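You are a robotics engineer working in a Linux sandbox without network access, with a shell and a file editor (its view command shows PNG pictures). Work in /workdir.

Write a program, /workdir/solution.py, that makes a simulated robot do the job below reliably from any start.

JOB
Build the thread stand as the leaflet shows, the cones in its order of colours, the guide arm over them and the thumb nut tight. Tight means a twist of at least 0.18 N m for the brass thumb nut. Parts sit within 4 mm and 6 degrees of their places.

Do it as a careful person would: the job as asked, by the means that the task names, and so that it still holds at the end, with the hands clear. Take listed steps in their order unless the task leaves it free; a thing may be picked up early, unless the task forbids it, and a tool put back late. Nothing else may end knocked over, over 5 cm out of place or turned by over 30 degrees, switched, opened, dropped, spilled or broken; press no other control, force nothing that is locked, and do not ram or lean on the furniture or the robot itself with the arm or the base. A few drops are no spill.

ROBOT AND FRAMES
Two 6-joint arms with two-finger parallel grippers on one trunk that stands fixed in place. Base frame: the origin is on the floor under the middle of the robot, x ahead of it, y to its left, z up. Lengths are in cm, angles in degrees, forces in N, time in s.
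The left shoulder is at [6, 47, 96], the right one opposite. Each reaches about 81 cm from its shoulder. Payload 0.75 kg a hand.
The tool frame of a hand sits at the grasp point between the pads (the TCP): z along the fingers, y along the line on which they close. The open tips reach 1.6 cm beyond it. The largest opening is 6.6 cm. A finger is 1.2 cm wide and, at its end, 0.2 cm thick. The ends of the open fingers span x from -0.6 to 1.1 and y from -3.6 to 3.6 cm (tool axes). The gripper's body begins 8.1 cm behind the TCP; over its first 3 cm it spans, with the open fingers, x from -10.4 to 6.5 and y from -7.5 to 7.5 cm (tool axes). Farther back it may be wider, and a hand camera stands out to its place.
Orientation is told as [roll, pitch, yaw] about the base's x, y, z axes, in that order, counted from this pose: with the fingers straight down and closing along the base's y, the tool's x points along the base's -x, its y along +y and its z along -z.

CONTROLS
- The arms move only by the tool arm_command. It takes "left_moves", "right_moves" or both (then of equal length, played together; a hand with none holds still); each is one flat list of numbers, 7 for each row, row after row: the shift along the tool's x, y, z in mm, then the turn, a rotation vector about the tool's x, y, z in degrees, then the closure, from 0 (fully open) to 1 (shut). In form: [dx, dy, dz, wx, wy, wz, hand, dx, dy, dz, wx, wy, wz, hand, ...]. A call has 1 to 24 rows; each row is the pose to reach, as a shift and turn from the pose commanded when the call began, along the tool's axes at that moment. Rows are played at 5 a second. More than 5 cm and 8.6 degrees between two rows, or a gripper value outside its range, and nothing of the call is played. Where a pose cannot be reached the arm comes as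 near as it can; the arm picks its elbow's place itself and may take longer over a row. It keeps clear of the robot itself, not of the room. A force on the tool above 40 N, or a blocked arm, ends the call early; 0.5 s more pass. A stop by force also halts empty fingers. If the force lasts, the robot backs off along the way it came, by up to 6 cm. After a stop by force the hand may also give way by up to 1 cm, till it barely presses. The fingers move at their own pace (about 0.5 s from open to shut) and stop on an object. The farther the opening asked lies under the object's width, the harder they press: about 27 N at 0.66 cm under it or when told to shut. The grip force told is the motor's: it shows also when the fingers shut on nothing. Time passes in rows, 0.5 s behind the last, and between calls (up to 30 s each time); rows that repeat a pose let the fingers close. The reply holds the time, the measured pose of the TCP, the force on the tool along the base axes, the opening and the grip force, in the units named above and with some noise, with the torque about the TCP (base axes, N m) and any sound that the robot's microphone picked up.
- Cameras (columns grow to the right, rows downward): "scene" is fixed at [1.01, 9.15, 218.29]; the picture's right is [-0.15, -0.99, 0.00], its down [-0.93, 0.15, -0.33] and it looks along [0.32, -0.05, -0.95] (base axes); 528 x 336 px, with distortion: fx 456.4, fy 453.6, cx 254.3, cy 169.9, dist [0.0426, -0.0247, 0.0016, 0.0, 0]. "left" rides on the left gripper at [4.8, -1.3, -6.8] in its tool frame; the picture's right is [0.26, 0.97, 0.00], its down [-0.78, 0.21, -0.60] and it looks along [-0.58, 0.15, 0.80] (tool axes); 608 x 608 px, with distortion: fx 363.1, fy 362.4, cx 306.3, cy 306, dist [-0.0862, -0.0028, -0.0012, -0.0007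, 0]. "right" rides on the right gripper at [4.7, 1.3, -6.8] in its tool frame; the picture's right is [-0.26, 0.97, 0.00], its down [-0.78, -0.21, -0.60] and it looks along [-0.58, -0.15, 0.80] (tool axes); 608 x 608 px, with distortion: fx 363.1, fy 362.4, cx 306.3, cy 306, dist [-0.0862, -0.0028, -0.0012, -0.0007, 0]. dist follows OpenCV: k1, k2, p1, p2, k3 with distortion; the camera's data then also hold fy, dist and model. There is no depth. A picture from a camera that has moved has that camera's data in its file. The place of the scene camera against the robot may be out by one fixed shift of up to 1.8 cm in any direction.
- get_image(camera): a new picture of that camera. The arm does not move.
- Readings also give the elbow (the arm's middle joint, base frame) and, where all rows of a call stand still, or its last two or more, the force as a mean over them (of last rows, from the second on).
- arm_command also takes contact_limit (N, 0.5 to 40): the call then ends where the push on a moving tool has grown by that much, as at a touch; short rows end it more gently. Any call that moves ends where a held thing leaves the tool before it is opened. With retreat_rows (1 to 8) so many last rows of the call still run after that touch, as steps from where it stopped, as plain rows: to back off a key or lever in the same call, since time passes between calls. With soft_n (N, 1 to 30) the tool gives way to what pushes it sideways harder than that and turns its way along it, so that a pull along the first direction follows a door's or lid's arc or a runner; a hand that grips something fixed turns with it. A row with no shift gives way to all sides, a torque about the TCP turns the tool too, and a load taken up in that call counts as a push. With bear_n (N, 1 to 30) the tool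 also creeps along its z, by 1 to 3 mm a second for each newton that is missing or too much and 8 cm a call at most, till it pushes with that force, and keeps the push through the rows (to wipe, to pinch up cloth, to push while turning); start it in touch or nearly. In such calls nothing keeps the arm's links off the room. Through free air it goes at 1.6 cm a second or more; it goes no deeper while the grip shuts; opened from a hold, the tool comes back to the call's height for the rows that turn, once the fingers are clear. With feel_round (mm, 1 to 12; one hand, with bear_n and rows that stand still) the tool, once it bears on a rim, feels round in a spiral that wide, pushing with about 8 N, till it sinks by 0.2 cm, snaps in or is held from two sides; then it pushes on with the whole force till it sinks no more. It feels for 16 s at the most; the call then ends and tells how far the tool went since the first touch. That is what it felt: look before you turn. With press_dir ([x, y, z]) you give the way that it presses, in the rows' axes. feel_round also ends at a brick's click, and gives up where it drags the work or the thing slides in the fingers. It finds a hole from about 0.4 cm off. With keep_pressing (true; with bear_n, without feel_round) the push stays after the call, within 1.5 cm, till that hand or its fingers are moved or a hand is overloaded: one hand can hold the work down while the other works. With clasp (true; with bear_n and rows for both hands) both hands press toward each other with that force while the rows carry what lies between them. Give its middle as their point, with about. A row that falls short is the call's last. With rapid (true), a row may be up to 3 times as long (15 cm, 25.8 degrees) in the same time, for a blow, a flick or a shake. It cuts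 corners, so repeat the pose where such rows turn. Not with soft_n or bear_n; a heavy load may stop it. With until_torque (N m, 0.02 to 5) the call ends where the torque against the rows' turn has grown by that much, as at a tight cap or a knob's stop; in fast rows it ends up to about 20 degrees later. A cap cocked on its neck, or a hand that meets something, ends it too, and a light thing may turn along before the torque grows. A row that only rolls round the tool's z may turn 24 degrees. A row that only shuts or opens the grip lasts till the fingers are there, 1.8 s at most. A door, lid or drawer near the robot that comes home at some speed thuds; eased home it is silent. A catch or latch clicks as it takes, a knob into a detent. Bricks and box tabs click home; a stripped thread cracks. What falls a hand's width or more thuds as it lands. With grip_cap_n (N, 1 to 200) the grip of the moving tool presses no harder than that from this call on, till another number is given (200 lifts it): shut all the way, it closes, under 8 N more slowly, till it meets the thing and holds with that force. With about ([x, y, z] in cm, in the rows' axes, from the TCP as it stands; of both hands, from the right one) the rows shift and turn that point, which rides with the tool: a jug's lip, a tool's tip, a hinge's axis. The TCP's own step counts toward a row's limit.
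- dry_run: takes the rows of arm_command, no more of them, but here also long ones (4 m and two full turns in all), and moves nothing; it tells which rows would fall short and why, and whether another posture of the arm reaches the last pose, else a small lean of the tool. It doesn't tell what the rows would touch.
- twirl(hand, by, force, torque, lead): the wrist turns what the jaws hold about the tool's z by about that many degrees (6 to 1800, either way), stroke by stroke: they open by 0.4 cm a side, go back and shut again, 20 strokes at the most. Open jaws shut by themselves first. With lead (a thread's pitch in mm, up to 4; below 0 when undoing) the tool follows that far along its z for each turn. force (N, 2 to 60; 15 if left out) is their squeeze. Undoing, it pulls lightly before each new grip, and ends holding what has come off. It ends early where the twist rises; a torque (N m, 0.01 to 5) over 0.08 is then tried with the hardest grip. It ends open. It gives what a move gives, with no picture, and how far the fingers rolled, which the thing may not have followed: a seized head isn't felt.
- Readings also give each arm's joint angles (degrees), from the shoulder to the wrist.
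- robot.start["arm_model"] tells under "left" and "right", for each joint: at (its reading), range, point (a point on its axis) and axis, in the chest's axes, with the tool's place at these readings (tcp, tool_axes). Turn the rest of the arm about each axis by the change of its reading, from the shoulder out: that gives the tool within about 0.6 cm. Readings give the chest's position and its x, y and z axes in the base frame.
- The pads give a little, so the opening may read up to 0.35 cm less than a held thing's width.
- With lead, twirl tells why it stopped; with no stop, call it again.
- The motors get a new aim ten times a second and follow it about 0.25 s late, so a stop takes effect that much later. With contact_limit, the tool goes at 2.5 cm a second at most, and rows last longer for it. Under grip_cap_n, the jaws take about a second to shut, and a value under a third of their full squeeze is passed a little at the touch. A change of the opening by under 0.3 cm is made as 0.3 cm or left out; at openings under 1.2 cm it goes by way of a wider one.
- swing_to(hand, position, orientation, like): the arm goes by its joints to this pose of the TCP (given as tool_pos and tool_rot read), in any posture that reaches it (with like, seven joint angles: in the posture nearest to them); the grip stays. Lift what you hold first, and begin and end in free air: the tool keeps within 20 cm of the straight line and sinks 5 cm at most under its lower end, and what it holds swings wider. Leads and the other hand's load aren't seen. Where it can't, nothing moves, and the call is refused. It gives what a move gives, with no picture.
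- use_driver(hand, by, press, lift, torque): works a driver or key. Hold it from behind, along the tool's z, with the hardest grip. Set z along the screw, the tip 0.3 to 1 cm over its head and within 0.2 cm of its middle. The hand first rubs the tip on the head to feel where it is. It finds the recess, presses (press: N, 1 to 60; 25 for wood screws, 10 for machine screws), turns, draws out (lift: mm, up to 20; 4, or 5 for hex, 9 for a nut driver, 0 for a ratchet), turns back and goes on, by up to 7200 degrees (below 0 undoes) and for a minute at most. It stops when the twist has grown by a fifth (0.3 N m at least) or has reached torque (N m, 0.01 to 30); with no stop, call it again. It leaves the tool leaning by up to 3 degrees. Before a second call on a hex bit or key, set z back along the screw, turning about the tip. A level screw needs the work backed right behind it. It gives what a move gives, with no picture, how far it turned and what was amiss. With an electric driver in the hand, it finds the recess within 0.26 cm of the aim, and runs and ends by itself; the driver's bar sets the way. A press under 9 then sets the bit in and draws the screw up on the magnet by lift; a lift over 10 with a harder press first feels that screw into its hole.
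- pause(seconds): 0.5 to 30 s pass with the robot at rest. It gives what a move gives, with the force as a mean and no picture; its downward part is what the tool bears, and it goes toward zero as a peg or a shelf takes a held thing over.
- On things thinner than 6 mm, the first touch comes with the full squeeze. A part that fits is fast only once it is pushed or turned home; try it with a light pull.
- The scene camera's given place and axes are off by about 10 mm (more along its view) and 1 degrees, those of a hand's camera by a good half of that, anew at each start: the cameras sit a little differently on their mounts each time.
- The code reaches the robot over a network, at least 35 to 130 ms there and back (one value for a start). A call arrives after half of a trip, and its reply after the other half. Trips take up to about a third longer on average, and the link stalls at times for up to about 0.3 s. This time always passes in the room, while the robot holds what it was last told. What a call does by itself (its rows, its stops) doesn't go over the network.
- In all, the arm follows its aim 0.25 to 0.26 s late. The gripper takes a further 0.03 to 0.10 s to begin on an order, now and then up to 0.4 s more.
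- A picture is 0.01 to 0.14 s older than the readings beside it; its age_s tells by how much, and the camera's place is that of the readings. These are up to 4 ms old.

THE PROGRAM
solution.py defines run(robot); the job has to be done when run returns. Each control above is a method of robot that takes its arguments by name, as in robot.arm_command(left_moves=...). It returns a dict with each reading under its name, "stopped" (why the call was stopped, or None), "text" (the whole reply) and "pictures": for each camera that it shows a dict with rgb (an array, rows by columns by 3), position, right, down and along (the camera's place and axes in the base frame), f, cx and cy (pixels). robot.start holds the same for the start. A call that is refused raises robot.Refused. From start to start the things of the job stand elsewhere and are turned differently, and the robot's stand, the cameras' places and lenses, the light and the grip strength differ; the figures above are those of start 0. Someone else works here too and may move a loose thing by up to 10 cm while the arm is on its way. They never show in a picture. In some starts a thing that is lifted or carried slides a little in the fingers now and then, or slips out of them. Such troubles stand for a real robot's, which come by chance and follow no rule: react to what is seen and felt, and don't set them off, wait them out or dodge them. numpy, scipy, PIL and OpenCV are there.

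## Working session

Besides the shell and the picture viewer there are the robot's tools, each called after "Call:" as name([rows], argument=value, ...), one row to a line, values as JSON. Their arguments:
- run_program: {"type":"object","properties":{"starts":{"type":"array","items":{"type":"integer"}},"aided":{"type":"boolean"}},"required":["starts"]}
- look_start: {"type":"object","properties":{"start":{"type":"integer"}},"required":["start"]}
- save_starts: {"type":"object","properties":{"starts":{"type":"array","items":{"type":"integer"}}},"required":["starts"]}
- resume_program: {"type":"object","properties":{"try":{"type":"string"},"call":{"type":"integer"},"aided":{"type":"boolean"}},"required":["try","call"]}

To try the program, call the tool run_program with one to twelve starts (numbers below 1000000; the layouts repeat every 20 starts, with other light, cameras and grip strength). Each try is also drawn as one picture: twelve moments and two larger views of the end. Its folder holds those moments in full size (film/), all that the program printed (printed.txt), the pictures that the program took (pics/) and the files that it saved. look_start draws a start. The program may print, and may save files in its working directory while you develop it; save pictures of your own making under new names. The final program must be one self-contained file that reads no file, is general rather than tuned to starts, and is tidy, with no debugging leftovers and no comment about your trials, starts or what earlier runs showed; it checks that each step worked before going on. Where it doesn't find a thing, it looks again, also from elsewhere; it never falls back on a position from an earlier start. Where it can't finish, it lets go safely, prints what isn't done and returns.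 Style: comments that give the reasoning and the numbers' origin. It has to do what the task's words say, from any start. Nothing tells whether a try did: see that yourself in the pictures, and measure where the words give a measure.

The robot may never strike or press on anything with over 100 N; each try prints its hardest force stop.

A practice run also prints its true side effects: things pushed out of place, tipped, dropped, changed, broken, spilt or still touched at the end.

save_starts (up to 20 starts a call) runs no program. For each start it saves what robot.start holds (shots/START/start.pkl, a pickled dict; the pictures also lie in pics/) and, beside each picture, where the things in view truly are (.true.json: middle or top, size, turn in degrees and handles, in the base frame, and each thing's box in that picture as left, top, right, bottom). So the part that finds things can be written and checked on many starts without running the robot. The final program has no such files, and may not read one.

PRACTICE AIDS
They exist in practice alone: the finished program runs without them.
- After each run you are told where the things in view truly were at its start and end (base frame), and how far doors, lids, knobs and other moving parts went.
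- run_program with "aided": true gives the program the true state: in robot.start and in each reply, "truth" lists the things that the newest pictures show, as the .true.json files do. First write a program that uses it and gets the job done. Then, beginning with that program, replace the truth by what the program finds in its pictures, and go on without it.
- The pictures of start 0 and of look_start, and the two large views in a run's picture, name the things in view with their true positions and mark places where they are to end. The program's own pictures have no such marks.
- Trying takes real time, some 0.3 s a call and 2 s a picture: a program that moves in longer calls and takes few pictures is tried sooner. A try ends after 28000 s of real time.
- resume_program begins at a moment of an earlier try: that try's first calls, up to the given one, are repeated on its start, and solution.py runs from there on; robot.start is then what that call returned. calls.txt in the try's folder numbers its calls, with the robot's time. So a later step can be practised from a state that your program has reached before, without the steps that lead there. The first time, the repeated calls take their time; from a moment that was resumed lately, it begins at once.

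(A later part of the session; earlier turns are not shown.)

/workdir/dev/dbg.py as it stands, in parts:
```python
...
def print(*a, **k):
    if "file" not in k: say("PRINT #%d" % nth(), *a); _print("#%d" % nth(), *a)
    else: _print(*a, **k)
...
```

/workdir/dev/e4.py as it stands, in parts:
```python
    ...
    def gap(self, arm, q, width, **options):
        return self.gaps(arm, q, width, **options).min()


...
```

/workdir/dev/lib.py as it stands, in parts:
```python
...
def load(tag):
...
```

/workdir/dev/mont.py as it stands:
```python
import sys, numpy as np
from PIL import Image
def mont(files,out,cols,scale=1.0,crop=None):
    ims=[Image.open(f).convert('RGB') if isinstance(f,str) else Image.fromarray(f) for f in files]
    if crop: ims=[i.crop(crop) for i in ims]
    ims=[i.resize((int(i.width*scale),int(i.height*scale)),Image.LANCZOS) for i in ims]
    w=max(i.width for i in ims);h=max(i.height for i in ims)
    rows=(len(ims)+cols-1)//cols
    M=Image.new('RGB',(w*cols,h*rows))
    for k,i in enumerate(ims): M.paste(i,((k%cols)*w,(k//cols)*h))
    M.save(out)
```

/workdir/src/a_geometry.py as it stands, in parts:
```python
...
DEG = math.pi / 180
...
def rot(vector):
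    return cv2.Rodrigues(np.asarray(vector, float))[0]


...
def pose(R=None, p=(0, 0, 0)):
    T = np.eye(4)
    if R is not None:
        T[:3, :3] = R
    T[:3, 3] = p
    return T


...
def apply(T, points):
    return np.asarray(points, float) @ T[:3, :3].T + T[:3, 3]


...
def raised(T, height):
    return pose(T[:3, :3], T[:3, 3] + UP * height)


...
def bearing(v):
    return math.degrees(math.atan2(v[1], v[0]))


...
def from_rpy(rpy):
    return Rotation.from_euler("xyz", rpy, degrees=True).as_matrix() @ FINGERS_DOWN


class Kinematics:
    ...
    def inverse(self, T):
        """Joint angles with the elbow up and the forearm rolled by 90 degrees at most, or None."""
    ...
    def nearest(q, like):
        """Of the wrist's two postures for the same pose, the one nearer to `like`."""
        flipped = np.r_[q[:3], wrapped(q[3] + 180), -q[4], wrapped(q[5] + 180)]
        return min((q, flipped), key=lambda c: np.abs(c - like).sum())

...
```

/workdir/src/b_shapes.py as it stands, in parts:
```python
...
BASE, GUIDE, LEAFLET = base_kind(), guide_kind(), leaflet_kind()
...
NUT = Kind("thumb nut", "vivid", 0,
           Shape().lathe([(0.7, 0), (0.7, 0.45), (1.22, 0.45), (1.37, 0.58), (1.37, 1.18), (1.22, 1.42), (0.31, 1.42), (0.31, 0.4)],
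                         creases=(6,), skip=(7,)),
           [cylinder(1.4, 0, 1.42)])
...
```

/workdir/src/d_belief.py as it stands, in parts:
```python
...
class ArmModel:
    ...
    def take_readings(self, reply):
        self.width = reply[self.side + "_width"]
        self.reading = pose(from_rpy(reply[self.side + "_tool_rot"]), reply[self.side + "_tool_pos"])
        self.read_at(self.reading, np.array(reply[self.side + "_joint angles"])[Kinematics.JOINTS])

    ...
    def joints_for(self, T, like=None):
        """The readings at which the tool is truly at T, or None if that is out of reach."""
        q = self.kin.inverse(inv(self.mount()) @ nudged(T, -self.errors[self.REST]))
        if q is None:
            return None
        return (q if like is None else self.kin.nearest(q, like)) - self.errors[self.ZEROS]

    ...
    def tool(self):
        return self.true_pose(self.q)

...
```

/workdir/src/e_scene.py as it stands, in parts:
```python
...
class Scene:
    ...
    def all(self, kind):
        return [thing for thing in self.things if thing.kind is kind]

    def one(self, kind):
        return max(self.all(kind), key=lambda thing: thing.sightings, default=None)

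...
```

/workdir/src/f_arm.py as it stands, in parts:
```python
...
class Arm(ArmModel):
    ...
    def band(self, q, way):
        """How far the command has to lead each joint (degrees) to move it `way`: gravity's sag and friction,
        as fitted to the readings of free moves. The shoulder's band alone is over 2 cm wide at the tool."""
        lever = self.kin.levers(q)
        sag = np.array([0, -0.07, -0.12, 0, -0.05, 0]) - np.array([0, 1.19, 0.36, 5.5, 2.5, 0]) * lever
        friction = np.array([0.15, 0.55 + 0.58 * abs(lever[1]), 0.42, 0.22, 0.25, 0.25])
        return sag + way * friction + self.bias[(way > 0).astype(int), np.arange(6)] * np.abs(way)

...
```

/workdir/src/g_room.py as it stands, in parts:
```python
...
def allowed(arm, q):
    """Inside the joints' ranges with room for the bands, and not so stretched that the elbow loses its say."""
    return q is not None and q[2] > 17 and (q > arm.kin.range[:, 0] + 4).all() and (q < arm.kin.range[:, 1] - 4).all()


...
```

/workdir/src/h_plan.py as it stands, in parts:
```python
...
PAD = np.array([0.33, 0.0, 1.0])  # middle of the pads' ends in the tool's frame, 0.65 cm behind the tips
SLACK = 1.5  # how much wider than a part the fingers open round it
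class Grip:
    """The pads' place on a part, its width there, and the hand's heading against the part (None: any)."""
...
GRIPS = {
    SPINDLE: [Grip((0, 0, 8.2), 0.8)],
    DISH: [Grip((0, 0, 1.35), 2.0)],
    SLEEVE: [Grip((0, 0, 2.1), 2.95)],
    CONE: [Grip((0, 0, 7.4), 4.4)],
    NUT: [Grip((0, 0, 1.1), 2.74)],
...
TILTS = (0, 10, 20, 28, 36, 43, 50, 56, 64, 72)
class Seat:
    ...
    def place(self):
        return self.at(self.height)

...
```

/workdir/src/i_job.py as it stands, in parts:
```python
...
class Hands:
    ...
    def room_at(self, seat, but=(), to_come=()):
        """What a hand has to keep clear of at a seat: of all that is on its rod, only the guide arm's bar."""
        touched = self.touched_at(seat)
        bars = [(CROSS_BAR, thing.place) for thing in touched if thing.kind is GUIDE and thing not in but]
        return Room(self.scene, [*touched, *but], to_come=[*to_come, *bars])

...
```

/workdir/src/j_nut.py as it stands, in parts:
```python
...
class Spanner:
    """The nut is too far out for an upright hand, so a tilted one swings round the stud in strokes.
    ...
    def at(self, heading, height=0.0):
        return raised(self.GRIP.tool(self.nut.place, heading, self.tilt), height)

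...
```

```bash
cd /workdir/dev; export OMP_NUM_THREADS=1 OPENBLAS_NUM_THREADS=1; cat > t8.py <<'EOF'
from lib import *
import re
class _U(pickle.Unpickler):
    def persistent_load(self,p): return None if p[0]=='robot' else GRIPS[globals()[p[1]]][p[2]] if p[0]=='grip' else globals()[p[1]]
d=glob.glob('/workdir/runs/'+sys.argv[1])[0]; a,b=int(sys.argv[2]),int(sys.argv[3])
log=[l for l in pickle.load(open(d+'/log.pkl','rb')) if 'refused' not in l[2]]
txt=open(d+'/dbg.txt').read()
side=re.findall(r'SPANNER (\w+)',txt)[-1]
job,=_U(open(d+'/ck_tighten.pkl','rb')).load()
arm=job.arms[side=='right']; print('bias at checkpoint',arm.bias)
cmd=None
for i,(n,k,r) in enumerate(log[:b]):
    if n=='swing_to' and k['hand']==side: cmd=pose(from_rpy(k['orientation']),k['position'])
    mv=k.get(side+'_moves')
    if mv and cmd is not None:
        row=np.array(mv[-7:]); cmd=cmd@pose(rot(row[3:6]*DEG),row[:3]/10)
    if i>=a and side+'_width' in r:
        before=arm.q; arm.take_readings(r); c=arm.kin.nearest(arm.kin.inverse(cmd),arm.q)
        b0=arm.bias.copy(); arm.bias*=0; mid=arm.band(arm.q,np.zeros(6)); half=arm.band(arm.q,np.ones(6))-mid; arm.bias=b0
        print(i,len(mv)//7 if mv else 0,'w%.1f'%arm.width,'z%.2f'%(apply(arm.tool,PAD)[2]-21.8),'q',arm.q[1:3],'dq',(arm.q-before)[[1,2,4]],'lag',(c-arm.q-mid)[[1,2,4]],'half',half[[1,2,4]],r[side+'_wrist_force'])
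EOF
python t8.py 028_start114 640 692; python t8.py 028_start103 929 952
```

```text
bias at checkpoint [[ 0.03  0.57  0.01  0.26  0.58  0.23]
 [-0.09 -0.1  -0.69 -0.27  0.03 -0.33]]
640 3 w2.6 z1.56 q [32.22 61.87] dq [-10.29  27.57 -24.5 ] lag [-0.84  0.02  0.21] half [1.29 0.42 0.25] [11.3, -9.9, 2.4]
641 4 w2.6 z1.51 q [33.81 59.11] dq [ 1.58 -2.76  2.94] lag [ 1.38 -0.61  0.36] half [1.3  0.42 0.25] [-8.5, 8.6, 0.0]
642 3 w2.6 z1.53 q [36.83 53.78] dq [ 3.02 -5.33  6.24] lag [ 1.23 -0.26  0.21] half [1.31 0.42 0.25] [-10.9, 7.2, -0.1]
643 3 w2.6 z1.51 q [42.2  44.21] dq [ 5.37 -9.57  9.7 ] lag [ 0.96  0.27 -0.04] half [1.34 0.42 0.25] [-13.0, 9.5, 0.3]
644 4 w2.6 z1.53 q [51.46 26.78] dq [  9.26 -17.43  14.02] lag [ 0.81  0.78 -0.33] half [1.37 0.42 0.25] [-13.4, 8.8, -0.8]
645 3 w4.2 z1.21 q [51.62 27.07] dq [ 0.17  0.29 -0.16] lag [ 0.64  0.49 -0.18] half [1.37 0.42 0.25] [5.3, -3.2, 2.6]
646 20 w4.2 z1.64 q [51.5  26.67] dq [-0.13 -0.4   0.17] lag [ 0.71  0.8  -0.31] half [1.37 0.42 0.25] [-10.1, 12.8, -3.4]
648 3 w4.2 z1.72 q [51.54 26.41] dq [ 0.04 -0.26  0.33] lag [-1.41  1.01 -0.64] half [1.37 0.42 0.25] [11.9, -15.0, 2.0]
649 3 w2.6 z1.78 q [51.12 27.08] dq [-0.42  0.67 -0.29] lag [-1.    0.35 -0.35] half [1.37 0.42 0.25] [2.7, -2.9, 0.0]
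650 3 w2.6 z1.76 q [40.93 46.32] dq [-10.19  19.25 -15.27] lag [-0.61 -0.15  0.09] half [1.33 0.42 0.25] [11.1, -13.3, 4.4]
651 3 w2.6 z1.73 q [35.96 55.16] dq [-4.97  8.84 -9.37] lag [-0.66  0.01  0.06] half [1.31 0.42 0.25] [9.9, -11.4, 3.6]
652 3 w2.6 z1.74 q [33.01 60.2 ] dq [-2.95  5.04 -6.13] lag [-0.54 -0.11  0.18] half [1.29 0.42 0.25] [7.4, -8.4, 1.3]
653 3 w2.6 z1.74 q [32.2  61.63] dq [-0.81  1.43 -2.1 ] lag [-0.64  0.03  0.2 ] half [1.29 0.42 0.25] [9.7, -8.7, 4.0]
654 5 w2.6 z1.72 q [33.77 58.88] dq [ 1.57 -2.75  2.83] lag [ 1.6  -0.61  0.47] half [1.3  0.42 0.25] [-9.8, 7.4, 0.1]
655 3 w2.6 z1.68 q [36.77 53.68] dq [ 3.   -5.19  6.26] lag [ 1.49 -0.43  0.3 ] half [1.31 0.42 0.25] [-10.9, 7.5, -1.0]
656 3 w2.6 z1.73 q [41.86 44.51] dq [ 5.09 -9.18  9.55] lag [ 1.53 -0.37  0.24] half [1.34 0.42 0.25] [-10.5, 6.1, -0.3]
657 4 w2.6 z1.71 q [51.12 27.11] dq [  9.27 -17.39  13.97] lag [ 1.54 -0.26  0.16] half [1.37 0.42 0.25] [-12.4, 8.5, 0.5]
658 3 w4.2 z1.49 q [51.39 26.99] dq [ 0.27 -0.13  0.08] lag [ 1.28 -0.14  0.07] half [1.37 0.42 0.25] [-7.4, 4.4, -0.5]
659 20 w4.2 z1.57 q [51.16 27.4 ] dq [-0.24  0.41 -0.3 ] lag [ 1.39 -0.51  0.32] half [1.37 0.42 0.25] [-10.1, 12.9, -3.3]
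661 3 w4.2 z1.51 q [50.6  28.61] dq [-0.55  1.21 -0.49] lag [-1.41  0.69 -0.41] half [1.37 0.42 0.25] [11.4, -13.7, 2.4]
662 3 w2.6 z2.75 q [49.7  28.03] dq [-0.9  -0.59  0.49] lag [-0.52  1.28 -0.9 ] half [1.36 0.42 0.25] [-2.6, 3.9, -3.2]
663 3 w2.6 z1.45 q [41.02 46.59] dq [ -8.68  18.57 -14.9 ] lag [-0.92 -0.03  0.03] half [1.33 0.42 0.25] [11.6, -13.2, 2.2]
664 3 w2.6 z1.47 q [35.87 55.71] dq [-5.15  9.12 -9.51] lag [-0.76 -0.24  0.18] half [1.31 0.42 0.25] [11.3, -11.2, 3.3]
665 3 w2.6 z1.46 q [33.59 59.66] dq [-2.29  3.96 -5.45] lag [-1.28  0.7  -0.38] half [1.29 0.42 0.25] [10.5, -10.2, 1.9]
666 4 w2.6 z1.45 q [32.08 62.3 ] dq [-1.51  2.63 -2.82] lag [-0.69 -0.37  0.34] half [1.28 0.42 0.25] [2.8, -3.9, -2.4]
667 5 w2.6 z1.41 q [33.9  59.17] dq [ 1.82 -3.12  2.97] lag [ 1.33 -0.66  0.49] half [1.3  0.42 0.25] [-11.5, 7.9, -2.7]
668 3 w2.6 z1.42 q [36.81 54.06] dq [ 2.92 -5.11  6.21] lag [ 1.28 -0.53  0.36] half [1.31 0.42 0.25] [-11.2, 9.3, -3.2]
669 3 w2.6 z1.44 q [41.64 45.39] dq [ 4.83 -8.67  9.35] lag [ 1.54 -0.89  0.47] half [1.34 0.42 0.25] [-13.3, 8.6, -3.0]
670 4 w2.6 z1.43 q [50.98 27.87] dq [  9.34 -17.51  13.95] lag [ 1.32 -0.31  0.25] half [1.37 0.42 0.25] [-13.0, 8.0, -3.1]
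671 3 w4.2 z1.27 q [51.23 27.74] dq [ 0.25 -0.14  0.11] lag [ 1.07 -0.17  0.14] half [1.37 0.42 0.25] [-13.6, 7.8, -3.2]
672 20 w4.2 z1.49 q [50.66 28.58] dq [-0.56  0.85 -0.4 ] lag [ 1.54 -0.97  0.47] half [1.37 0.42 0.25] [-10.2, 12.8, -3.4]
674 3 w4.2 z2.56 q [49.62 28.62] dq [-1.05  0.04 -0.  ] lag [-0.38 -1.23  0.74] half [1.37 0.42 0.25] [11.0, -15.1, 2.3]
675 3 w4.2 z0.72 q [51.66 28.  ] dq [ 2.04 -0.63  0.42] lag [ 0.38  1.69 -0.98] half [1.37 0.42 0.25] [-11.2, 12.1, -3.2]
676 3 w2.6 z0.71 q [51.71 27.92] dq [ 0.05 -0.08 -0.05] lag [ 0.33  1.76 -0.93] half [1.37 0.42 0.25] [0.0, -1.6, 4.4]
677 4 w2.6 z0.74 q [41.82 46.37] dq [ -9.89  18.45 -14.33] lag [-1.4   0.32 -0.43] half [1.34 0.42 0.25] [12.1, -14.0, 1.5]
678 4 w2.6 z0.71 q [36.77 55.38] dq [-5.05  9.01 -9.53] lag [-1.32  0.2  -0.27] half [1.31 0.42 0.25] [11.1, -12.0, 0.9]
679 4 w2.7 z0.73 q [34.16 59.82] dq [-2.61  4.44 -5.89] lag [-1.52  0.66 -0.4 ] half [1.3  0.42 0.25] [10.4, -9.4, -2.0]
680 4 w2.6 z0.81 q [32.95 61.84] dq [-1.21  2.02 -2.58] lag [-1.23  0.2   0.08] half [1.29 0.42 0.25] [11.3, -9.7, 0.8]
681 5 w2.6 z0.79 q [34.4  59.26] dq [ 1.45 -2.58  2.78] lag [ 0.75 -0.63  0.41] half [1.3  0.42 0.25] [-10.4, 8.1, -5.5]
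682 4 w2.6 z0.81 q [36.98 54.67] dq [ 2.59 -4.59  5.94] lag [ 1.03 -1.    0.54] half [1.31 0.42 0.25] [-11.5, 8.3, -6.0]
683 3 w2.6 z0.80 q [36.01 56.46] dq [-0.97  1.79 -1.62] lag [-1.19  0.14 -0.15] half [1.31 0.42 0.25] [13.7, -10.2, 1.3]
684 3 w4.2 z1.00 q [35.62 56.86] dq [-0.4   0.4  -0.36] lag [-0.8  -0.25  0.21] half [1.3  0.42 0.25] [12.4, -9.0, 1.3]
685 10 w4.2 z1.59 q [36.6 54.1] dq [ 0.99 -2.76  2.45] lag [ 1.36 -0.55  0.19] half [1.31 0.42 0.25] [-8.6, 10.6, -3.7]
687 2 w4.2 z0.58 q [36.69 55.5 ] dq [0.09 1.39 0.18] lag [ 1.27 -0.64  0.55] half [1.31 0.42 0.25] [3.0, -3.5, 2.7]
688 2 w4.2 z1.61 q [36.67 53.88] dq [-0.02 -1.61  0.36] lag [ 1.3  -0.74  0.44] half [1.31 0.42 0.25] [-9.3, 9.6, -3.2]
689 3 w2.6 z1.61 q [36.69 53.8 ] dq [ 0.02 -0.08 -0.01] lag [ 1.28 -0.66  0.45] half [1.31 0.42 0.25] [-6.3, 7.4, -0.6]
690 4 w2.6 z1.60 q [32.91 60.64] dq [-3.78  6.83 -7.65] lag [-0.47  0.18 -0.01] half [1.29 0.42 0.25] [9.7, -10.6, 4.9]
691 4 w2.6 z1.62 q [31.9  62.35] dq [-1.02  1.71 -2.37] lag [-0.36  0.02  0.26] half [1.28 0.42 0.25] [2.8, -3.1, -0.2]
bias at checkpoint [[ 0.08  0.79  0.85  0.31  0.65 -0.05]
 [-0.01 -0.64 -1.34  0.05 -0.47 -0.31]]
929 3 w2.6 z1.42 q [54.82 29.97] dq [-0.3   5.56 -2.56] lag [ 1.64 -1.14  0.66] half [1.41 0.42 0.25] [-12.2, -13.6, 0.5]
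930 3 w4.2 z1.58 q [54.69 30.  ] dq [-0.13  0.03  0.05] lag [ 1.77 -1.17  0.61] half [1.41 0.42 0.25] [-9.4, -10.5, -3.1]
931 13 w4.2 z1.47 q [55.96 27.92] dq [ 1.27 -2.08  1.28] lag [ 1.04 -0.03  0.06] half [1.42 0.42 0.25] [-15.0, -9.0, -3.1]
933 3 w4.2 z2.54 q [55.83 26.53] dq [-0.13 -1.39  0.56] lag [-0.94  1.24 -0.29] half [1.41 0.42 0.25] [-7.7, -4.1, -4.1]
934 2 w4.2 z2.40 q [55.92 26.59] dq [ 0.09  0.06 -0.05] lag [-1.3   1.76 -0.94] half [1.42 0.42 0.25] [10.9, 6.0, 1.1]
935 3 w2.6 z2.43 q [55.83 26.72] dq [-0.09  0.13 -0.06] lag [-1.21  1.63 -0.88] half [1.42 0.42 0.25] [-8.3, -6.1, -0.2]
936 3 w2.6 z2.37 q [47.62 42.74] dq [ -8.2   16.02 -15.32] lag [-0.77  0.49  0.18] half [1.39 0.42 0.25] [14.1, 8.9, 3.7]
937 4 w2.6 z2.36 q [45.67 46.3 ] dq [-1.96  3.57 -4.93] lag [-0.87  0.77 -0.09] half [1.38 0.42 0.25] [11.9, 9.0, 3.1]
938 5 w2.6 z2.33 q [47.18 43.39] dq [ 1.51 -2.91  4.61] lag [1.64 0.01 0.28] half [1.39 0.42 0.25] [-9.6, -11.9, 0.7]
939 3 w2.6 z2.36 q [53.63 31.19] dq [  6.45 -12.2   12.72] lag [ 2.67 -2.05  1.48] half [1.41 0.42 0.25] [-10.6, -12.6, 0.6]
940 3 w4.3 z2.22 q [53.75 31.08] dq [ 0.12 -0.12  0.16] lag [ 2.55 -1.93  1.32] half [1.41 0.42 0.25] [-8.2, -8.8, -2.9]
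941 13 w4.3 z1.46 q [55.04 29.81] dq [ 1.29 -1.27  1.08] lag [ 1.74 -1.46  0.88] half [1.41 0.42 0.25] [-15.9, -8.1, -2.1]
943 2 w4.3 z1.51 q [55.22 29.34] dq [ 0.17 -0.47  0.42] lag [ 1.4  -0.69  0.34] half [1.41 0.42 0.25] [-16.0, -9.3, -2.8]
944 3 w2.7 z1.53 q [56.11 27.73] dq [ 0.9  -1.61  0.4 ] lag [ 0.51  0.92 -0.06] half [1.42 0.42 0.25] [12.5, 7.6, 8.6]
945 4 w2.7 z1.53 q [48.13 43.02] dq [ -7.99  15.29 -14.44] lag [-1.36  0.4   0.06] half [1.39 0.42 0.25] [15.9, 10.1, 1.1]
946 4 w2.7 z1.50 q [45.92 47.  ] dq [-2.2   3.98 -5.  ] lag [-1.2   0.23 -0.13] half [1.38 0.42 0.25] [15.2, 12.3, 2.5]
947 5 w2.7 z1.50 q [47.33 44.39] dq [ 1.41 -2.61  4.27] lag [ 1.51 -0.96  0.72] half [1.39 0.42 0.25] [-10.8, -10.9, 0.1]
948 3 w2.7 z1.52 q [54.58 30.58] dq [  7.25 -13.81  13.68] lag [ 1.69 -1.3   0.93] half [1.41 0.42 0.25] [-10.5, -13.6, -0.2]
949 3 w4.3 z1.98 q [54.5  29.88] dq [-0.08 -0.7   0.5 ] lag [ 1.77 -0.6   0.43] half [1.41 0.42 0.25] [-2.1, -1.2, 0.1]
950 13 w4.3 z1.39 q [55.71 28.62] dq [ 1.2  -1.27  0.8 ] lag [ 1.03 -0.1   0.25] half [1.42 0.42 0.25] [-15.9, -8.2, -1.8]
```

```bash
cd /workdir/dev; export OMP_NUM_THREADS=1 OPENBLAS_NUM_THREADS=1; cat > t9.py <<'EOF'
from lib import *
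class _U(pickle.Unpickler):
    def persistent_load(self,p): return None if p[0]=='robot' else GRIPS[globals()[p[1]]][p[2]] if p[0]=='grip' else globals()[p[1]]
for d in sorted(glob.glob('/workdir/runs/'+sys.argv[1])):
    print(os.path.basename(d))
    for ck in ('dish','cone','arm','nut','tighten'):
        job,=_U(open(d+'/ck_%s.pkl'%ck,'rb')).load()
        print('  %-8s'%ck,*['half+ %s mid+ %s'%((a.bias[1]-a.bias[0])/2,(a.bias[1]+a.bias[0])[[1,2,4]]/2) for a in job.arms])
EOF
python t9.py '028_start10[036]';  python t9.py '028_start114'; grep -E "^STROKE" ../runs/028_start105/dbg.txt | tail -5
```

```text
028_start100
  dish     half+ [0. 0. 0. 0. 0. 0.] mid+ [0. 0. 0.] half+ [-0.02 -0.21 -0.32 -0.25 -0.23 -0.38] mid+ [ 0.03 -0.04 -0.02]
  cone     half+ [ 0.   -0.13  0.08 -0.21  0.06 -0.19] mid+ [ 0.19 -0.13  0.05] half+ [-0.04 -0.12 -0.31 -0.27 -0.23 -0.34] mid+ [ 0.17  0.08 -0.06]
  arm      half+ [-0.04 -0.2   0.03 -0.25 -0.1  -0.21] mid+ [ 0.13 -0.2   0.09] half+ [-0.05 -0.31 -0.5  -0.24 -0.41 -0.28] mid+ [-0.06  0.09 -0.08]
  nut      half+ [-0.04 -0.2   0.03 -0.25 -0.1  -0.21] mid+ [ 0.13 -0.2   0.09] half+ [-0.05 -0.18 -0.35 -0.19 -0.27 -0.24] mid+ [-0.    0.05 -0.11]
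  tighten  half+ [-0.04 -0.2   0.03 -0.25 -0.1  -0.21] mid+ [ 0.13 -0.2   0.09] half+ [-0.06 -0.17 -0.29 -0.06 -0.29 -0.18] mid+ [-0.04 -0.05 -0.05]
028_start103
  dish     half+ [0. 0. 0. 0. 0. 0.] mid+ [0. 0. 0.] half+ [-0.07 -0.05 -0.45 -0.31 -0.27 -0.24] mid+ [ 0.04 -0.07 -0.1 ]
  cone     half+ [-0.07 -0.35 -0.16 -0.12  0.04 -0.22] mid+ [ 0.04  0.04 -0.27] half+ [-0.07 -0.13 -0.22 -0.27 -0.15 -0.21] mid+ [-0.08  0.24 -0.15]
  arm      half+ [-0.11 -0.27 -0.24 -0.32 -0.14 -0.25] mid+ [-0.07  0.3  -0.14] half+ [-0.09  0.07 -0.11 -0.2  -0.13 -0.14] mid+ [-0.22  0.51 -0.43]
  nut      half+ [-0.11 -0.27 -0.24 -0.32 -0.14 -0.25] mid+ [-0.07  0.3  -0.14] half+ [-0.1   0.04  0.02 -0.1   0.02 -0.12] mid+ [-0.25  0.07 -0.15]
  tighten  half+ [-0.11 -0.18 -0.14 -0.33 -0.21 -0.21] mid+ [-0.17  0.38 -0.18] half+ [-0.05 -0.71 -1.09 -0.13 -0.56 -0.13] mid+ [ 0.07 -0.25  0.09]
028_start106
  dish     half+ [0. 0. 0. 0. 0. 0.] mid+ [0. 0. 0.] half+ [-0.07 -0.1  -0.53 -0.16 -0.42 -0.14] mid+ [ 0.04  0.08 -0.11]
  cone     half+ [-0.09 -0.04  0.19 -0.27  0.12 -0.3 ] mid+ [-0.01  0.1  -0.19] half+ [-0.11 -0.15 -0.46 -0.09 -0.39 -0.12] mid+ [ 0.01  0.01 -0.14]
  arm      half+ [-0.13  0.04  0.02 -0.2  -0.03 -0.16] mid+ [-0.03 -0.03 -0.07] half+ [-0.04 -0.25 -0.28 -0.13 -0.39 -0.14] mid+ [-0.    0.23 -0.13]
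  nut      half+ [-0.13 -0.08  0.1  -0.13  0.01 -0.04] mid+ [-0.01 -0.37  0.07] half+ [-0.04 -0.12 -0.21 -0.18 -0.2  -0.06] mid+ [ 0.02  0.16 -0.11]
  tighten  half+ [-0.13 -0.08  0.1  -0.13  0.01 -0.04] mid+ [-0.01 -0.37  0.07] half+ [-0.03 -0.11  0.06 -0.21 -0.1  -0.15] mid+ [-0.09  0.14 -0.21]
028_start114
  dish     half+ [0. 0. 0. 0. 0. 0.] mid+ [0. 0. 0.] half+ [-0.07 -0.04 -0.15 -0.14 -0.21 -0.13] mid+ [-0.09  0.14 -0.08]
  cone     half+ [-0.11 -0.26  0.11 -0.2   0.04 -0.31] mid+ [ 0.05 -0.04  0.1 ] half+ [-0.07 -0.02 -0.03 -0.22 -0.07 -0.1 ] mid+ [-0.03  0.05 -0.12]
  arm      half+ [-0.07 -0.22  0.06 -0.27  0.05 -0.32] mid+ [ 0.04 -0.12  0.09] half+ [-0.07 -0.13 -0.17 -0.2  -0.11 -0.21] mid+ [ 0.08 -0.31  0.15]
  nut      half+ [-0.07 -0.22  0.06 -0.27  0.05 -0.32] mid+ [ 0.04 -0.12  0.09] half+ [-0.07 -0.06 -0.03 -0.18 -0.05 -0.22] mid+ [ 0.07 -0.16  0.09]
  tighten  half+ [-0.06 -0.34 -0.35 -0.27 -0.27 -0.28] mid+ [ 0.24 -0.34  0.31] half+ [-0.07 -0.06 -0.03 -0.18 -0.05 -0.22] mid+ [ 0.07 -0.16  0.09]
STROKE #980 0 twist 0.07 gap 0.16 [-0.01  0.03  0.    0.02  0.05  0.06  0.07  0.13] (156.0, [50.3, 5.0, 96.5])
STROKE #990 0 twist 0.13 gap 0.12 [ 0.17  0.05  0.27  0.05 -0.06] (144.0, [50.4, 5.0, 96.5])
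STROKE #1001 2 twist 0.22 gap 0.10 [ 0.29  0.11  0.3   0.18 -0.18] (142.0, [50.3, 5.0, 96.5])
STROKE #1011 2 twist 0.21 gap 0.10 [ 0.27  0.1   0.28  0.17 -0.35] (142.0, [50.2, 5.1, 96.5])
STROKE #1022 2 twist 0.19 gap 0.11 [ 0.2   0.13  0.25  0.2  -0.29] (140.0, [50.3, 5.0, 96.5])
```

```bash
cd /workdir/dev; cat ns.py; cat ../src/g_room.py; cat m7.py
```

```text
from lib import *
class _U(pickle.Unpickler):
    def persistent_load(self,p): return None if p[0]=='robot' else GRIPS[globals()[p[1]]][p[2]] if p[0]=='grip' else globals()[p[1]]
job,=_U(open('/workdir/runs/017_start48/ck_tighten.pkl','rb')).load()
sc=job.scene; base=sc.one(BASE); nut=sc.one(NUT)
P0=[t.place.copy() for t in sc.things]; b0=base.place[:3,3].copy()
for x0,y0 in ((50,0),(50,-5),(50,5),(55,0),(55,-5),(55,5),(55,-10),(60,0)):
    for t,p in zip(sc.things,P0): t.place=pose(None,[x0-5.5-b0[0],y0-b0[1],0])@p
    room=job.room_at(nut.seat)
    print(x0,y0,[(a.side[0],t,round(np.ptp(h))) for a in job.arms for t in TILTS for h in [sweep(a,room,Spanner.GRIP,nut.seat.at(Spanner.HOME),t)] if len(h)])
    s=Spanner(job,nut); print('   ',s.arm.side,s.tilt,np.round(s.marks))
    gv=job.giving(NUT,nut.seat); print('    give',[(k[0].side[0],k[2],round(v.cost,1)) for k,v in gv.items()])
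# ---------------------------------------------------------------------------------------------
# Clearance: the arm as balls (x, y, z, radius), everything else as upright rounded boxes
# ---------------------------------------------------------------------------------------------

def block_balls(x0, x1, y0, y1, z0, z1):
    low, high = np.array([x0, y0, z0]), np.array([x1, y1, z1])
    inset = (high - low).min() / 2
    rows = [np.linspace(a + inset, b - inset, math.ceil((b - a - 2 * inset) / inset - 1e-6) + 1) for a, b in zip(low, high)]
    return [(*centre, 1.2 * inset) for centre in itertools.product(*rows)]


def finger_balls():
    """Rows of balls across the finger, which tapers to an edge 1 cm wide and 0.17 cm thick."""
    balls = []
    for z in (1.5, 1.05, 0.5, -0.15, -0.9, -1.8, -2.8, -4.0, -5.3, -6.8):
        x0, x1, y0, y1 = (np.interp(z, [-8.1, -5.5, 1.65], v) for v in ([-1.9, -2.7, -0.16], [1.9, 2.7, 0.83], [0.3, 0.4, 0], [2.8, 3.1, 0.17]))
        r = (y1 - y0) / 2
        balls += [(x, y0 + r, z, r + 0.03) for x in np.linspace(x0 + 0.8 * r, x1 - 0.8 * r, 4)]
    return np.array(balls)


FINGER_BALLS = finger_balls()
BODY_BALLS = np.array([ball for block in HAND_BLOCKS for ball in block_balls(*block)])
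LINK_RADIUS = 4.2  # of the arm's links with their motors
FAR = 100.0  # the gap to what isn't there


def hand_balls(tool, width):
    """The balls of the fingers, then those of the hand's body."""
    finger = FINGER_BALLS + [0, width / 2, 0, 0]
    balls = np.vstack([finger, finger * [1, -1, 1, 1], BODY_BALLS])
    return np.c_[apply(tool, balls[:, :3]), balls[:, 3]]


def link_balls(arm, q):
    """The tool's pose, and the balls of the forearm and the upper arm's far half."""
    tool, points, _ = arm.kin.chain(q + arm.errors[arm.ZEROS])
    shoulder, elbow, wrist = apply(arm.mount(), points[[1, 2, 4]])
    centres = np.vstack([np.linspace(wrist, elbow, 7), np.linspace(elbow, shoulder, 7)[1:4]])
    return arm.mount() @ tool, np.c_[centres, np.full(len(centres), LINK_RADIUS)]


def outline_balls(kind, place):
    points = kind.shape.points[::max(len(kind.shape.points) // 150, 1)]
    return np.c_[apply(place, points), np.full(len(points), 0.2)]


def load_balls(arm, tool):
    return outline_balls(arm.load.kind, tool @ arm.load.place) if arm.load else np.zeros((0, 4))


def arm_balls(arm, q, width):
    """A coarse stand-in for a whole arm with its load, for the other one to keep clear of."""
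    tool, links = link_balls(arm, q)
    fingers, body = np.split(hand_balls(tool, width), [2 * len(FINGER_BALLS)])
    return np.vstack([fingers[3::4], body, links, load_balls(arm, tool)[::4]])


class Room:
    """What an arm has to keep clear of. Gaps are given less the margin that each sort of neighbour needs."""
    TRUNK = cuboid(-25, 12, -62, 62, -BENCH_HEIGHT, 14)  # the robot's own stand, below the shoulders

    def __init__(self, scene, but=(), balls=None, to_come=(), surroundings=True):
        placed = [(thing.kind, thing.place) for thing in scene.things if thing not in but and not thing.holder]
        solids = [(place @ frame, size) for kind, place in [*placed, *to_come] for frame, size in kind.solids]
        solids += scene.unknown_solids() * surroundings + [self.TRUNK]
        back = np.array([inv(frame) for frame, _ in solids])
        self.turn, self.shift = back[:, :3, :3].reshape(-1, 3), back[:, :3, 3]
        self.size, self.balls = np.array([size for _, size in solids], float), balls

    def distances(self, balls):
        """From each ball to the nearest solid."""
        local = np.abs((balls[:, :3] @ self.turn.T).reshape(len(balls), -1, 3) + self.shift) - self.size[:, :3]
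        x, y, z = local[..., 0], local[..., 1], local[..., 2]
        side = np.hypot(np.maximum(x, 0), np.maximum(y, 0)) + np.minimum(np.maximum(x, y), 0) - self.size[:, 3]
        return (np.hypot(np.maximum(side, 0), np.maximum(z, 0)) + np.minimum(np.maximum(side, z), 0)).min(1) - balls[:, 3]

    def gaps(self, arm, q, width, loaded=False, tips_low=False):
        """The least room left round the arm: toward the things, and toward the other arm."""
        tool, links = link_balls(arm, q)
        balls = np.vstack([hand_balls(tool, width), links] + [load_balls(arm, tool)] * loaded)
        floor = balls[:, 2] - balls[:, 3]
        body = slice(2 * len(FINGER_BALLS), 2 * len(FINGER_BALLS) + len(BODY_BALLS) + len(links))
        gaps = np.minimum(self.distances(balls), np.inf if tips_low else floor)
        # The body is known less well than the fingers, and swings wider for the same error.
        gaps[body] = np.minimum(gaps[body], floor[body]) - 0.4
        if self.balls is None:
            return np.array([gaps.min(), FAR])
        mine = np.vstack([balls[3:body.start:4], balls[body], balls[body.stop::4]])
        apart = np.linalg.norm(mine[:, None, :3] - self.balls[:, :3], axis=2) - mine[:, 3:] - self.balls[:, 3]
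        return np.array([gaps.min(), apart.min() - 3])  # 3 cm between the arms keeps the robot's own guard from stepping in

    def gap(self, arm, q, width, **options):
        return self.gaps(arm, q, width, **options).min()


def allowed(arm, q):
    """Inside the joints' ranges with room for the bands, and not so stretched that the elbow loses its say."""
    return q is not None and q[2] > 17 and (q > arm.kin.range[:, 0] + 4).all() and (q < arm.kin.range[:, 1] - 4).all()


def route(arm, goal, room, rng):
    """Joint waypoints to `goal` with 2 cm to spare (less only near tight ends), or None."""
    start = arm.q

    def gaps(q):
        return room.gaps(arm, q, arm.width, loaded=True)

    def corners(q):
        tool = arm.true_pose(q)
        return np.vstack([tool[:3, 3], load_balls(arm, tool)[::10, :3]])

    ends = [(corners(q), gaps(q)) for q in (start, goal)]
    if ends[1][1].min() < -0.3:
        return None

    def clear(a, b):
        first = arm.command if a is start else a + arm.band(a, np.sign(a - start))
        last, way = arm.swing_command(b, a)
        steps = math.ceil(np.abs((b - a) * [1, 1, 0.8, 0.3, 0.35, 0.3]).max() / 1.5) + 1
        for s in sorted(np.arange(1, steps) / steps, key=lambda s: abs(s - 0.5)):
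            # Friction holds a joint until its command has crossed the band.
            q = first + s * (last - first) - (last - b)
            q = np.where((q - a) * way > 0, q, a)
            needed = [tight - 0.25 * np.abs(tight) + 0.25 * np.linalg.norm(corners(q) - end, axis=1).max() - 0.05 for end, tight in ends]
            if (gaps(q) < np.minimum(np.minimum(*needed), 2.0)).any():
                return False
        return True

    def lifted(q, height, back=0.0):
        """The same hand higher up and drawn back toward the shoulder, the farther where the reach asks for it."""
        T = arm.true_pose(q)
        for more in (0, 4, 8, 14):
            via = arm.joints_for(pose(T[:3, :3], T[:3, 3] + UP * height - (back + more) * unit((T[:3, 3] - arm.kin.shoulder) * [1, 1, 0])), q)
            if allowed(arm, via):
                return via
        return q

    options = [[]] + [[lifted((start + goal) / 2, h)] for h in (5, 10, 16)]
    for a, b in sorted(itertools.product((0, 4, 9, 16, 24), repeat=2), key=sum)[1:]:
        options.append([lifted(q, h) for q, h in ((start, a), (goal, b)) if h])
    options += [[lifted(start, h, back)] for h in (0, 5) for back in (6, 14)]
    for _ in range(80):
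        middle = (start + goal) / 2 + rng.normal([0, -15, 5, 0, 0, 0], [18, 12, 18, 10, 15, 10])
        if allowed(arm, middle):
            leaving, arriving = (lifted(q, rng.uniform(1, 14), max(rng.uniform(-10, 12), 0)) for q in (start, goal))
            options.append([leaving, middle, arriving])
    for vias in options:
        path = [start] + vias + [goal]
        if all(gaps(via).min() > 0.5 for via in vias) and all(clear(a, b) for a, b in zip(path, path[1:])):
            return path[1:]
    return None


def main(robot):
    self = job = Job(robot)
    Job.clear_ahead = lambda self, kind: None
    job.persist(lambda: job.scene.all(MAST), job.survey, 3)
    for kind in (MAST, GUIDE, NUT): job.install(kind)
    job.call("pause", seconds=0.5); checkpoint("tighten", job)
    scene, seat = self.scene, self.seats[NUT][0]
    nut, grip, home = self.occupant(seat), Grip((0, 0, 1.2), 2.74), MAST_SHOULDER + HUB_TOP
    room = Room(scene, self.touched_at(seat))
    options = [(sweep(arm, room, grip, seat.at(home), tilt), arm, tilt) for arm in self.arms for tilt in TILTS]
    options = [(headings, arm, tilt) for headings, arm, tilt in options
               if len(headings) > 4 and stance(arm, room, grip, nut.place, np.median(headings), tilt, hover(NUT, grip))]
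    say([(a.side, t, round(h.min()), round(h.max())) for h, a, t in options])
    headings, arm, tilt = [o for o in options if o[1].side == "right" and o[2] == 43][0]
    middle, stroke = np.median(headings), headings[::2]
    V = [0.2, 0.0, 43]
    def at(heading, height=0.0): return pose(None, rz(heading)[:, 0] * V[0]) @ raised(grip.tool(nut.place, heading, V[2]), height + V[1])
    def turn_to(heading, height=0.0, **options):
        now = bearing(-arm.tool[:3, 0] + arm.tool[:3, 2])
        count = math.ceil(abs(wrapped(heading - now)) / 7 + 0.01)
        r = arm.follow([at(now + wrapped(heading - now) * k / count, height * min(k / 3, 1)) for k in range(1, count + 1)], **options)
        lever = (arm.tool[:3, 3] - nut.place[:3, 3]) / 100
        return r[arm.side + "_torque"][2] + np.cross(lever, r[arm.side + "_wrist_force"])[2]
    self.park(self.other(arm))
    self.travel(arm, arm.joints_for(at(middle, hover(NUT, grip))))
    arm.set_opening(grip.width + SLACK, grip_cap_n=27)
    self.look(arm)
    arm.settle(at(middle), 0.1, PAD, speed=5)
    last = [None]
    def look_again():
        scene.jostle(seat.parent)
        nut.loosen(spread([0, 0, 0.1], 0)); self.sees(nut, arm)
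        t = [t for t in REC[0].log[-1][2]["truth"] if "nut" in t["name"]][0]
        d = 0 if last[0] is None else wrapped(t["yaw"] - last[0]); last[0] = t["yaw"]
        return self.offset(nut, seat)[0][2] - home, d
    def one(shut, gap, marks, idle=0):
        arm.settle(at(marks[0]), 0.15, PAD, tries=2)
        if shut: arm.set_opening(0)
        M, W, X = [], [arm.width], []
        try:
            for h in marks[1:]:
                M.append(turn_to(h, free=not shut)); W.append(arm.width)
                X.append(rz(h).T @ arm.miss(at(h), PAD)[:3])
        except Trouble as e:
            say("STROKE trouble", e); M += [0] * (len(marks) - 1 - len(M))
            arm.set_opening(grip.width + SLACK); arm.swing(arm.joints_for(at(marks[len(W)], 0.5)))
        g = REC[0].log[-1][2]["right_grasp_force"]
        arm.set_opening(grip.width + SLACK)
        turn_to(marks[0])
        gap, d = look_again()
        say("STROKE", shut, V, np.array(M) - idle, "w %.2f %.2f g%.0f" % (W[0], W[-1], g), "gap %.2f turned %.0f" % (gap, d), *(np.array(X).T if len(marks) > 4 and shut else ()))
        return gap, d, M
    turn_to(stroke[0]); gap, d = look_again()
    for k in range(25):
        V[1] = -0.1 - max(gap, 0) * 0.7
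        gap, d, M = one(1, gap, [stroke[0], middle, stroke[-1]])
        if abs(d) < 90 and gap < 0.25: break
    marks = middle + np.linspace(35, -35, 6)
    turn_to(marks[0])
    for tilt, variants in ((43, [(0, 0, 27), (0.25, -0.15, 27), (0.5, -0.15, 27), (0, 0, 200), (0.25, -0.15, 200), (0.5, -0.15, 200)]), (50, [(0.3, -0.15, 200), (0.7, -0.15, 200)]), (28, [(0, -0.15, 200)])):
        V[:] = 0.2, 0, tilt
        if tilt == 28: marks = middle + np.linspace(28, -28, 5)
        arm.settle(at(marks[0]), 0.15, PAD)
        idle = np.mean([one(0, gap, marks)[2] for _ in range(2)], 0)
        for f, h, cap in variants:
            V[:2] = f, h
            arm.set_opening(grip.width + SLACK, grip_cap_n=cap)
            say("STROKE cap", cap)
            for _ in range(2): one(1, 0, marks, idle)
    turn_to(middle)
    arm.line(at(middle, hover(NUT, grip)))
    self.park(arm)
```

```bash
cd /workdir/dev; export OMP_NUM_THREADS=1 OPENBLAS_NUM_THREADS=1; cat > ns.py <<'EOF'
from lib import *
class _U(pickle.Unpickler):
    def persistent_load(self,p): return None if p[0]=='robot' else GRIPS[globals()[p[1]]][p[2]] if p[0]=='grip' else globals()[p[1]]
job,=_U(open('/workdir/runs/028_start118/ck_tighten.pkl','rb')).load()
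sc=job.scene; base=sc.one(BASE); nut=sc.one(NUT)
P0=[t.place.copy() for t in sc.things]; b0=base.place[:3,3].copy()
G=Grip((0,0,1.35),2.74)
def sweep2(arm, room, grip, place, tilt, lim):
    middle = bearing(place[:3, 3] - arm.kin.shoulder)
    def within_reach(heading):
        joints = [arm.joints_for(raised(grip.tool(place, heading, tilt), height)) for height in (0, 1)]
        return all(allowed(arm, q) and q[2] > lim and abs(q[4]) > 14 and room.gap(arm, q, grip.width + SLACK) > 1 for q in joints)
    sides = [list(itertools.takewhile(within_reach, middle + way * np.arange(0, 70, 3.5))) for way in (1, -1)]
    return np.array(sides[0][:0:-1] + sides[1])
for x0,y0 in ((50,0),(50,-5),(50,5),(55,0),(55,-5),(55,5),(55,-10),(60,0)):
    for t,p in zip(sc.things,P0): t.place=pose(None,[x0-5.5-b0[0],y0-b0[1],0])@p
    room=job.room_at(nut.seat)
    for lim in (24,32):
        print(x0,y0,lim,[(a.side[0],t,round(np.ptp(h))) for a in job.arms for t in TILTS for h in [sweep2(a,room,G,nut.seat.at(Spanner.HOME),t,lim)] if len(h)])
EOF
python ns.py
```

```text
50 0 24 [('l', 28, 49), ('l', 36, 88), ('l', 43, 105), ('l', 50, 112), ('r', 28, 63), ('r', 36, 91), ('r', 43, 105), ('r', 50, 119)]
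50 0 32 [('l', 28, 35), ('l', 36, 77), ('l', 43, 98), ('l', 50, 105), ('r', 28, 45), ('r', 36, 84), ('r', 43, 102), ('r', 50, 112)]
50 -5 24 [('l', 36, 28), ('l', 43, 63), ('l', 50, 84), ('r', 20, 84), ('r', 28, 112), ('r', 36, 126), ('r', 43, 133), ('r', 50, 133)]
50 -5 32 [('l', 43, 56), ('l', 50, 77), ('r', 20, 70), ('r', 28, 105), ('r', 36, 122), ('r', 43, 133), ('r', 50, 133)]
50 5 24 [('l', 20, 70), ('l', 28, 105), ('l', 36, 126), ('l', 43, 133), ('l', 50, 133), ('r', 36, 38), ('r', 43, 70), ('r', 50, 88)]
50 5 32 [('l', 20, 56), ('l', 28, 98), ('l', 36, 119), ('l', 43, 126), ('l', 50, 133), ('r', 36, 21), ('r', 43, 63), ('r', 50, 84)]
55 0 24 [('l', 36, 35), ('l', 43, 70), ('l', 50, 84), ('l', 56, 49), ('r', 36, 42), ('r', 43, 74), ('r', 50, 91)]
55 0 32 [('l', 36, 7), ('l', 43, 59), ('l', 50, 77), ('l', 56, 46), ('r', 36, 28), ('r', 43, 63), ('r', 50, 84)]
55 -5 24 [('l', 50, 49), ('r', 28, 56), ('r', 36, 91), ('r', 43, 105), ('r', 50, 116)]
55 -5 32 [('l', 50, 42), ('r', 28, 42), ('r', 36, 84), ('r', 43, 98), ('r', 50, 112)]
55 5 24 [('l', 28, 46), ('l', 36, 84), ('l', 43, 98), ('l', 50, 112), ('l', 56, 63), ('r', 43, 14), ('r', 50, 56)]
55 5 32 [('l', 28, 24), ('l', 36, 77), ('l', 43, 98), ('l', 50, 105), ('l', 56, 60), ('r', 50, 49)]
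55 -10 24 [('r', 20, 70), ('r', 28, 105), ('r', 36, 126), ('r', 43, 133), ('r', 50, 133)]
55 -10 32 [('r', 20, 49), ('r', 28, 98), ('r', 36, 119), ('r', 43, 126), ('r', 50, 133)]
60 0 24 [('l', 50, 49), ('l', 56, 35), ('r', 43, 0), ('r', 50, 52)]
60 0 32 [('l', 50, 35), ('l', 56, 32), ('r', 50, 42)]
```

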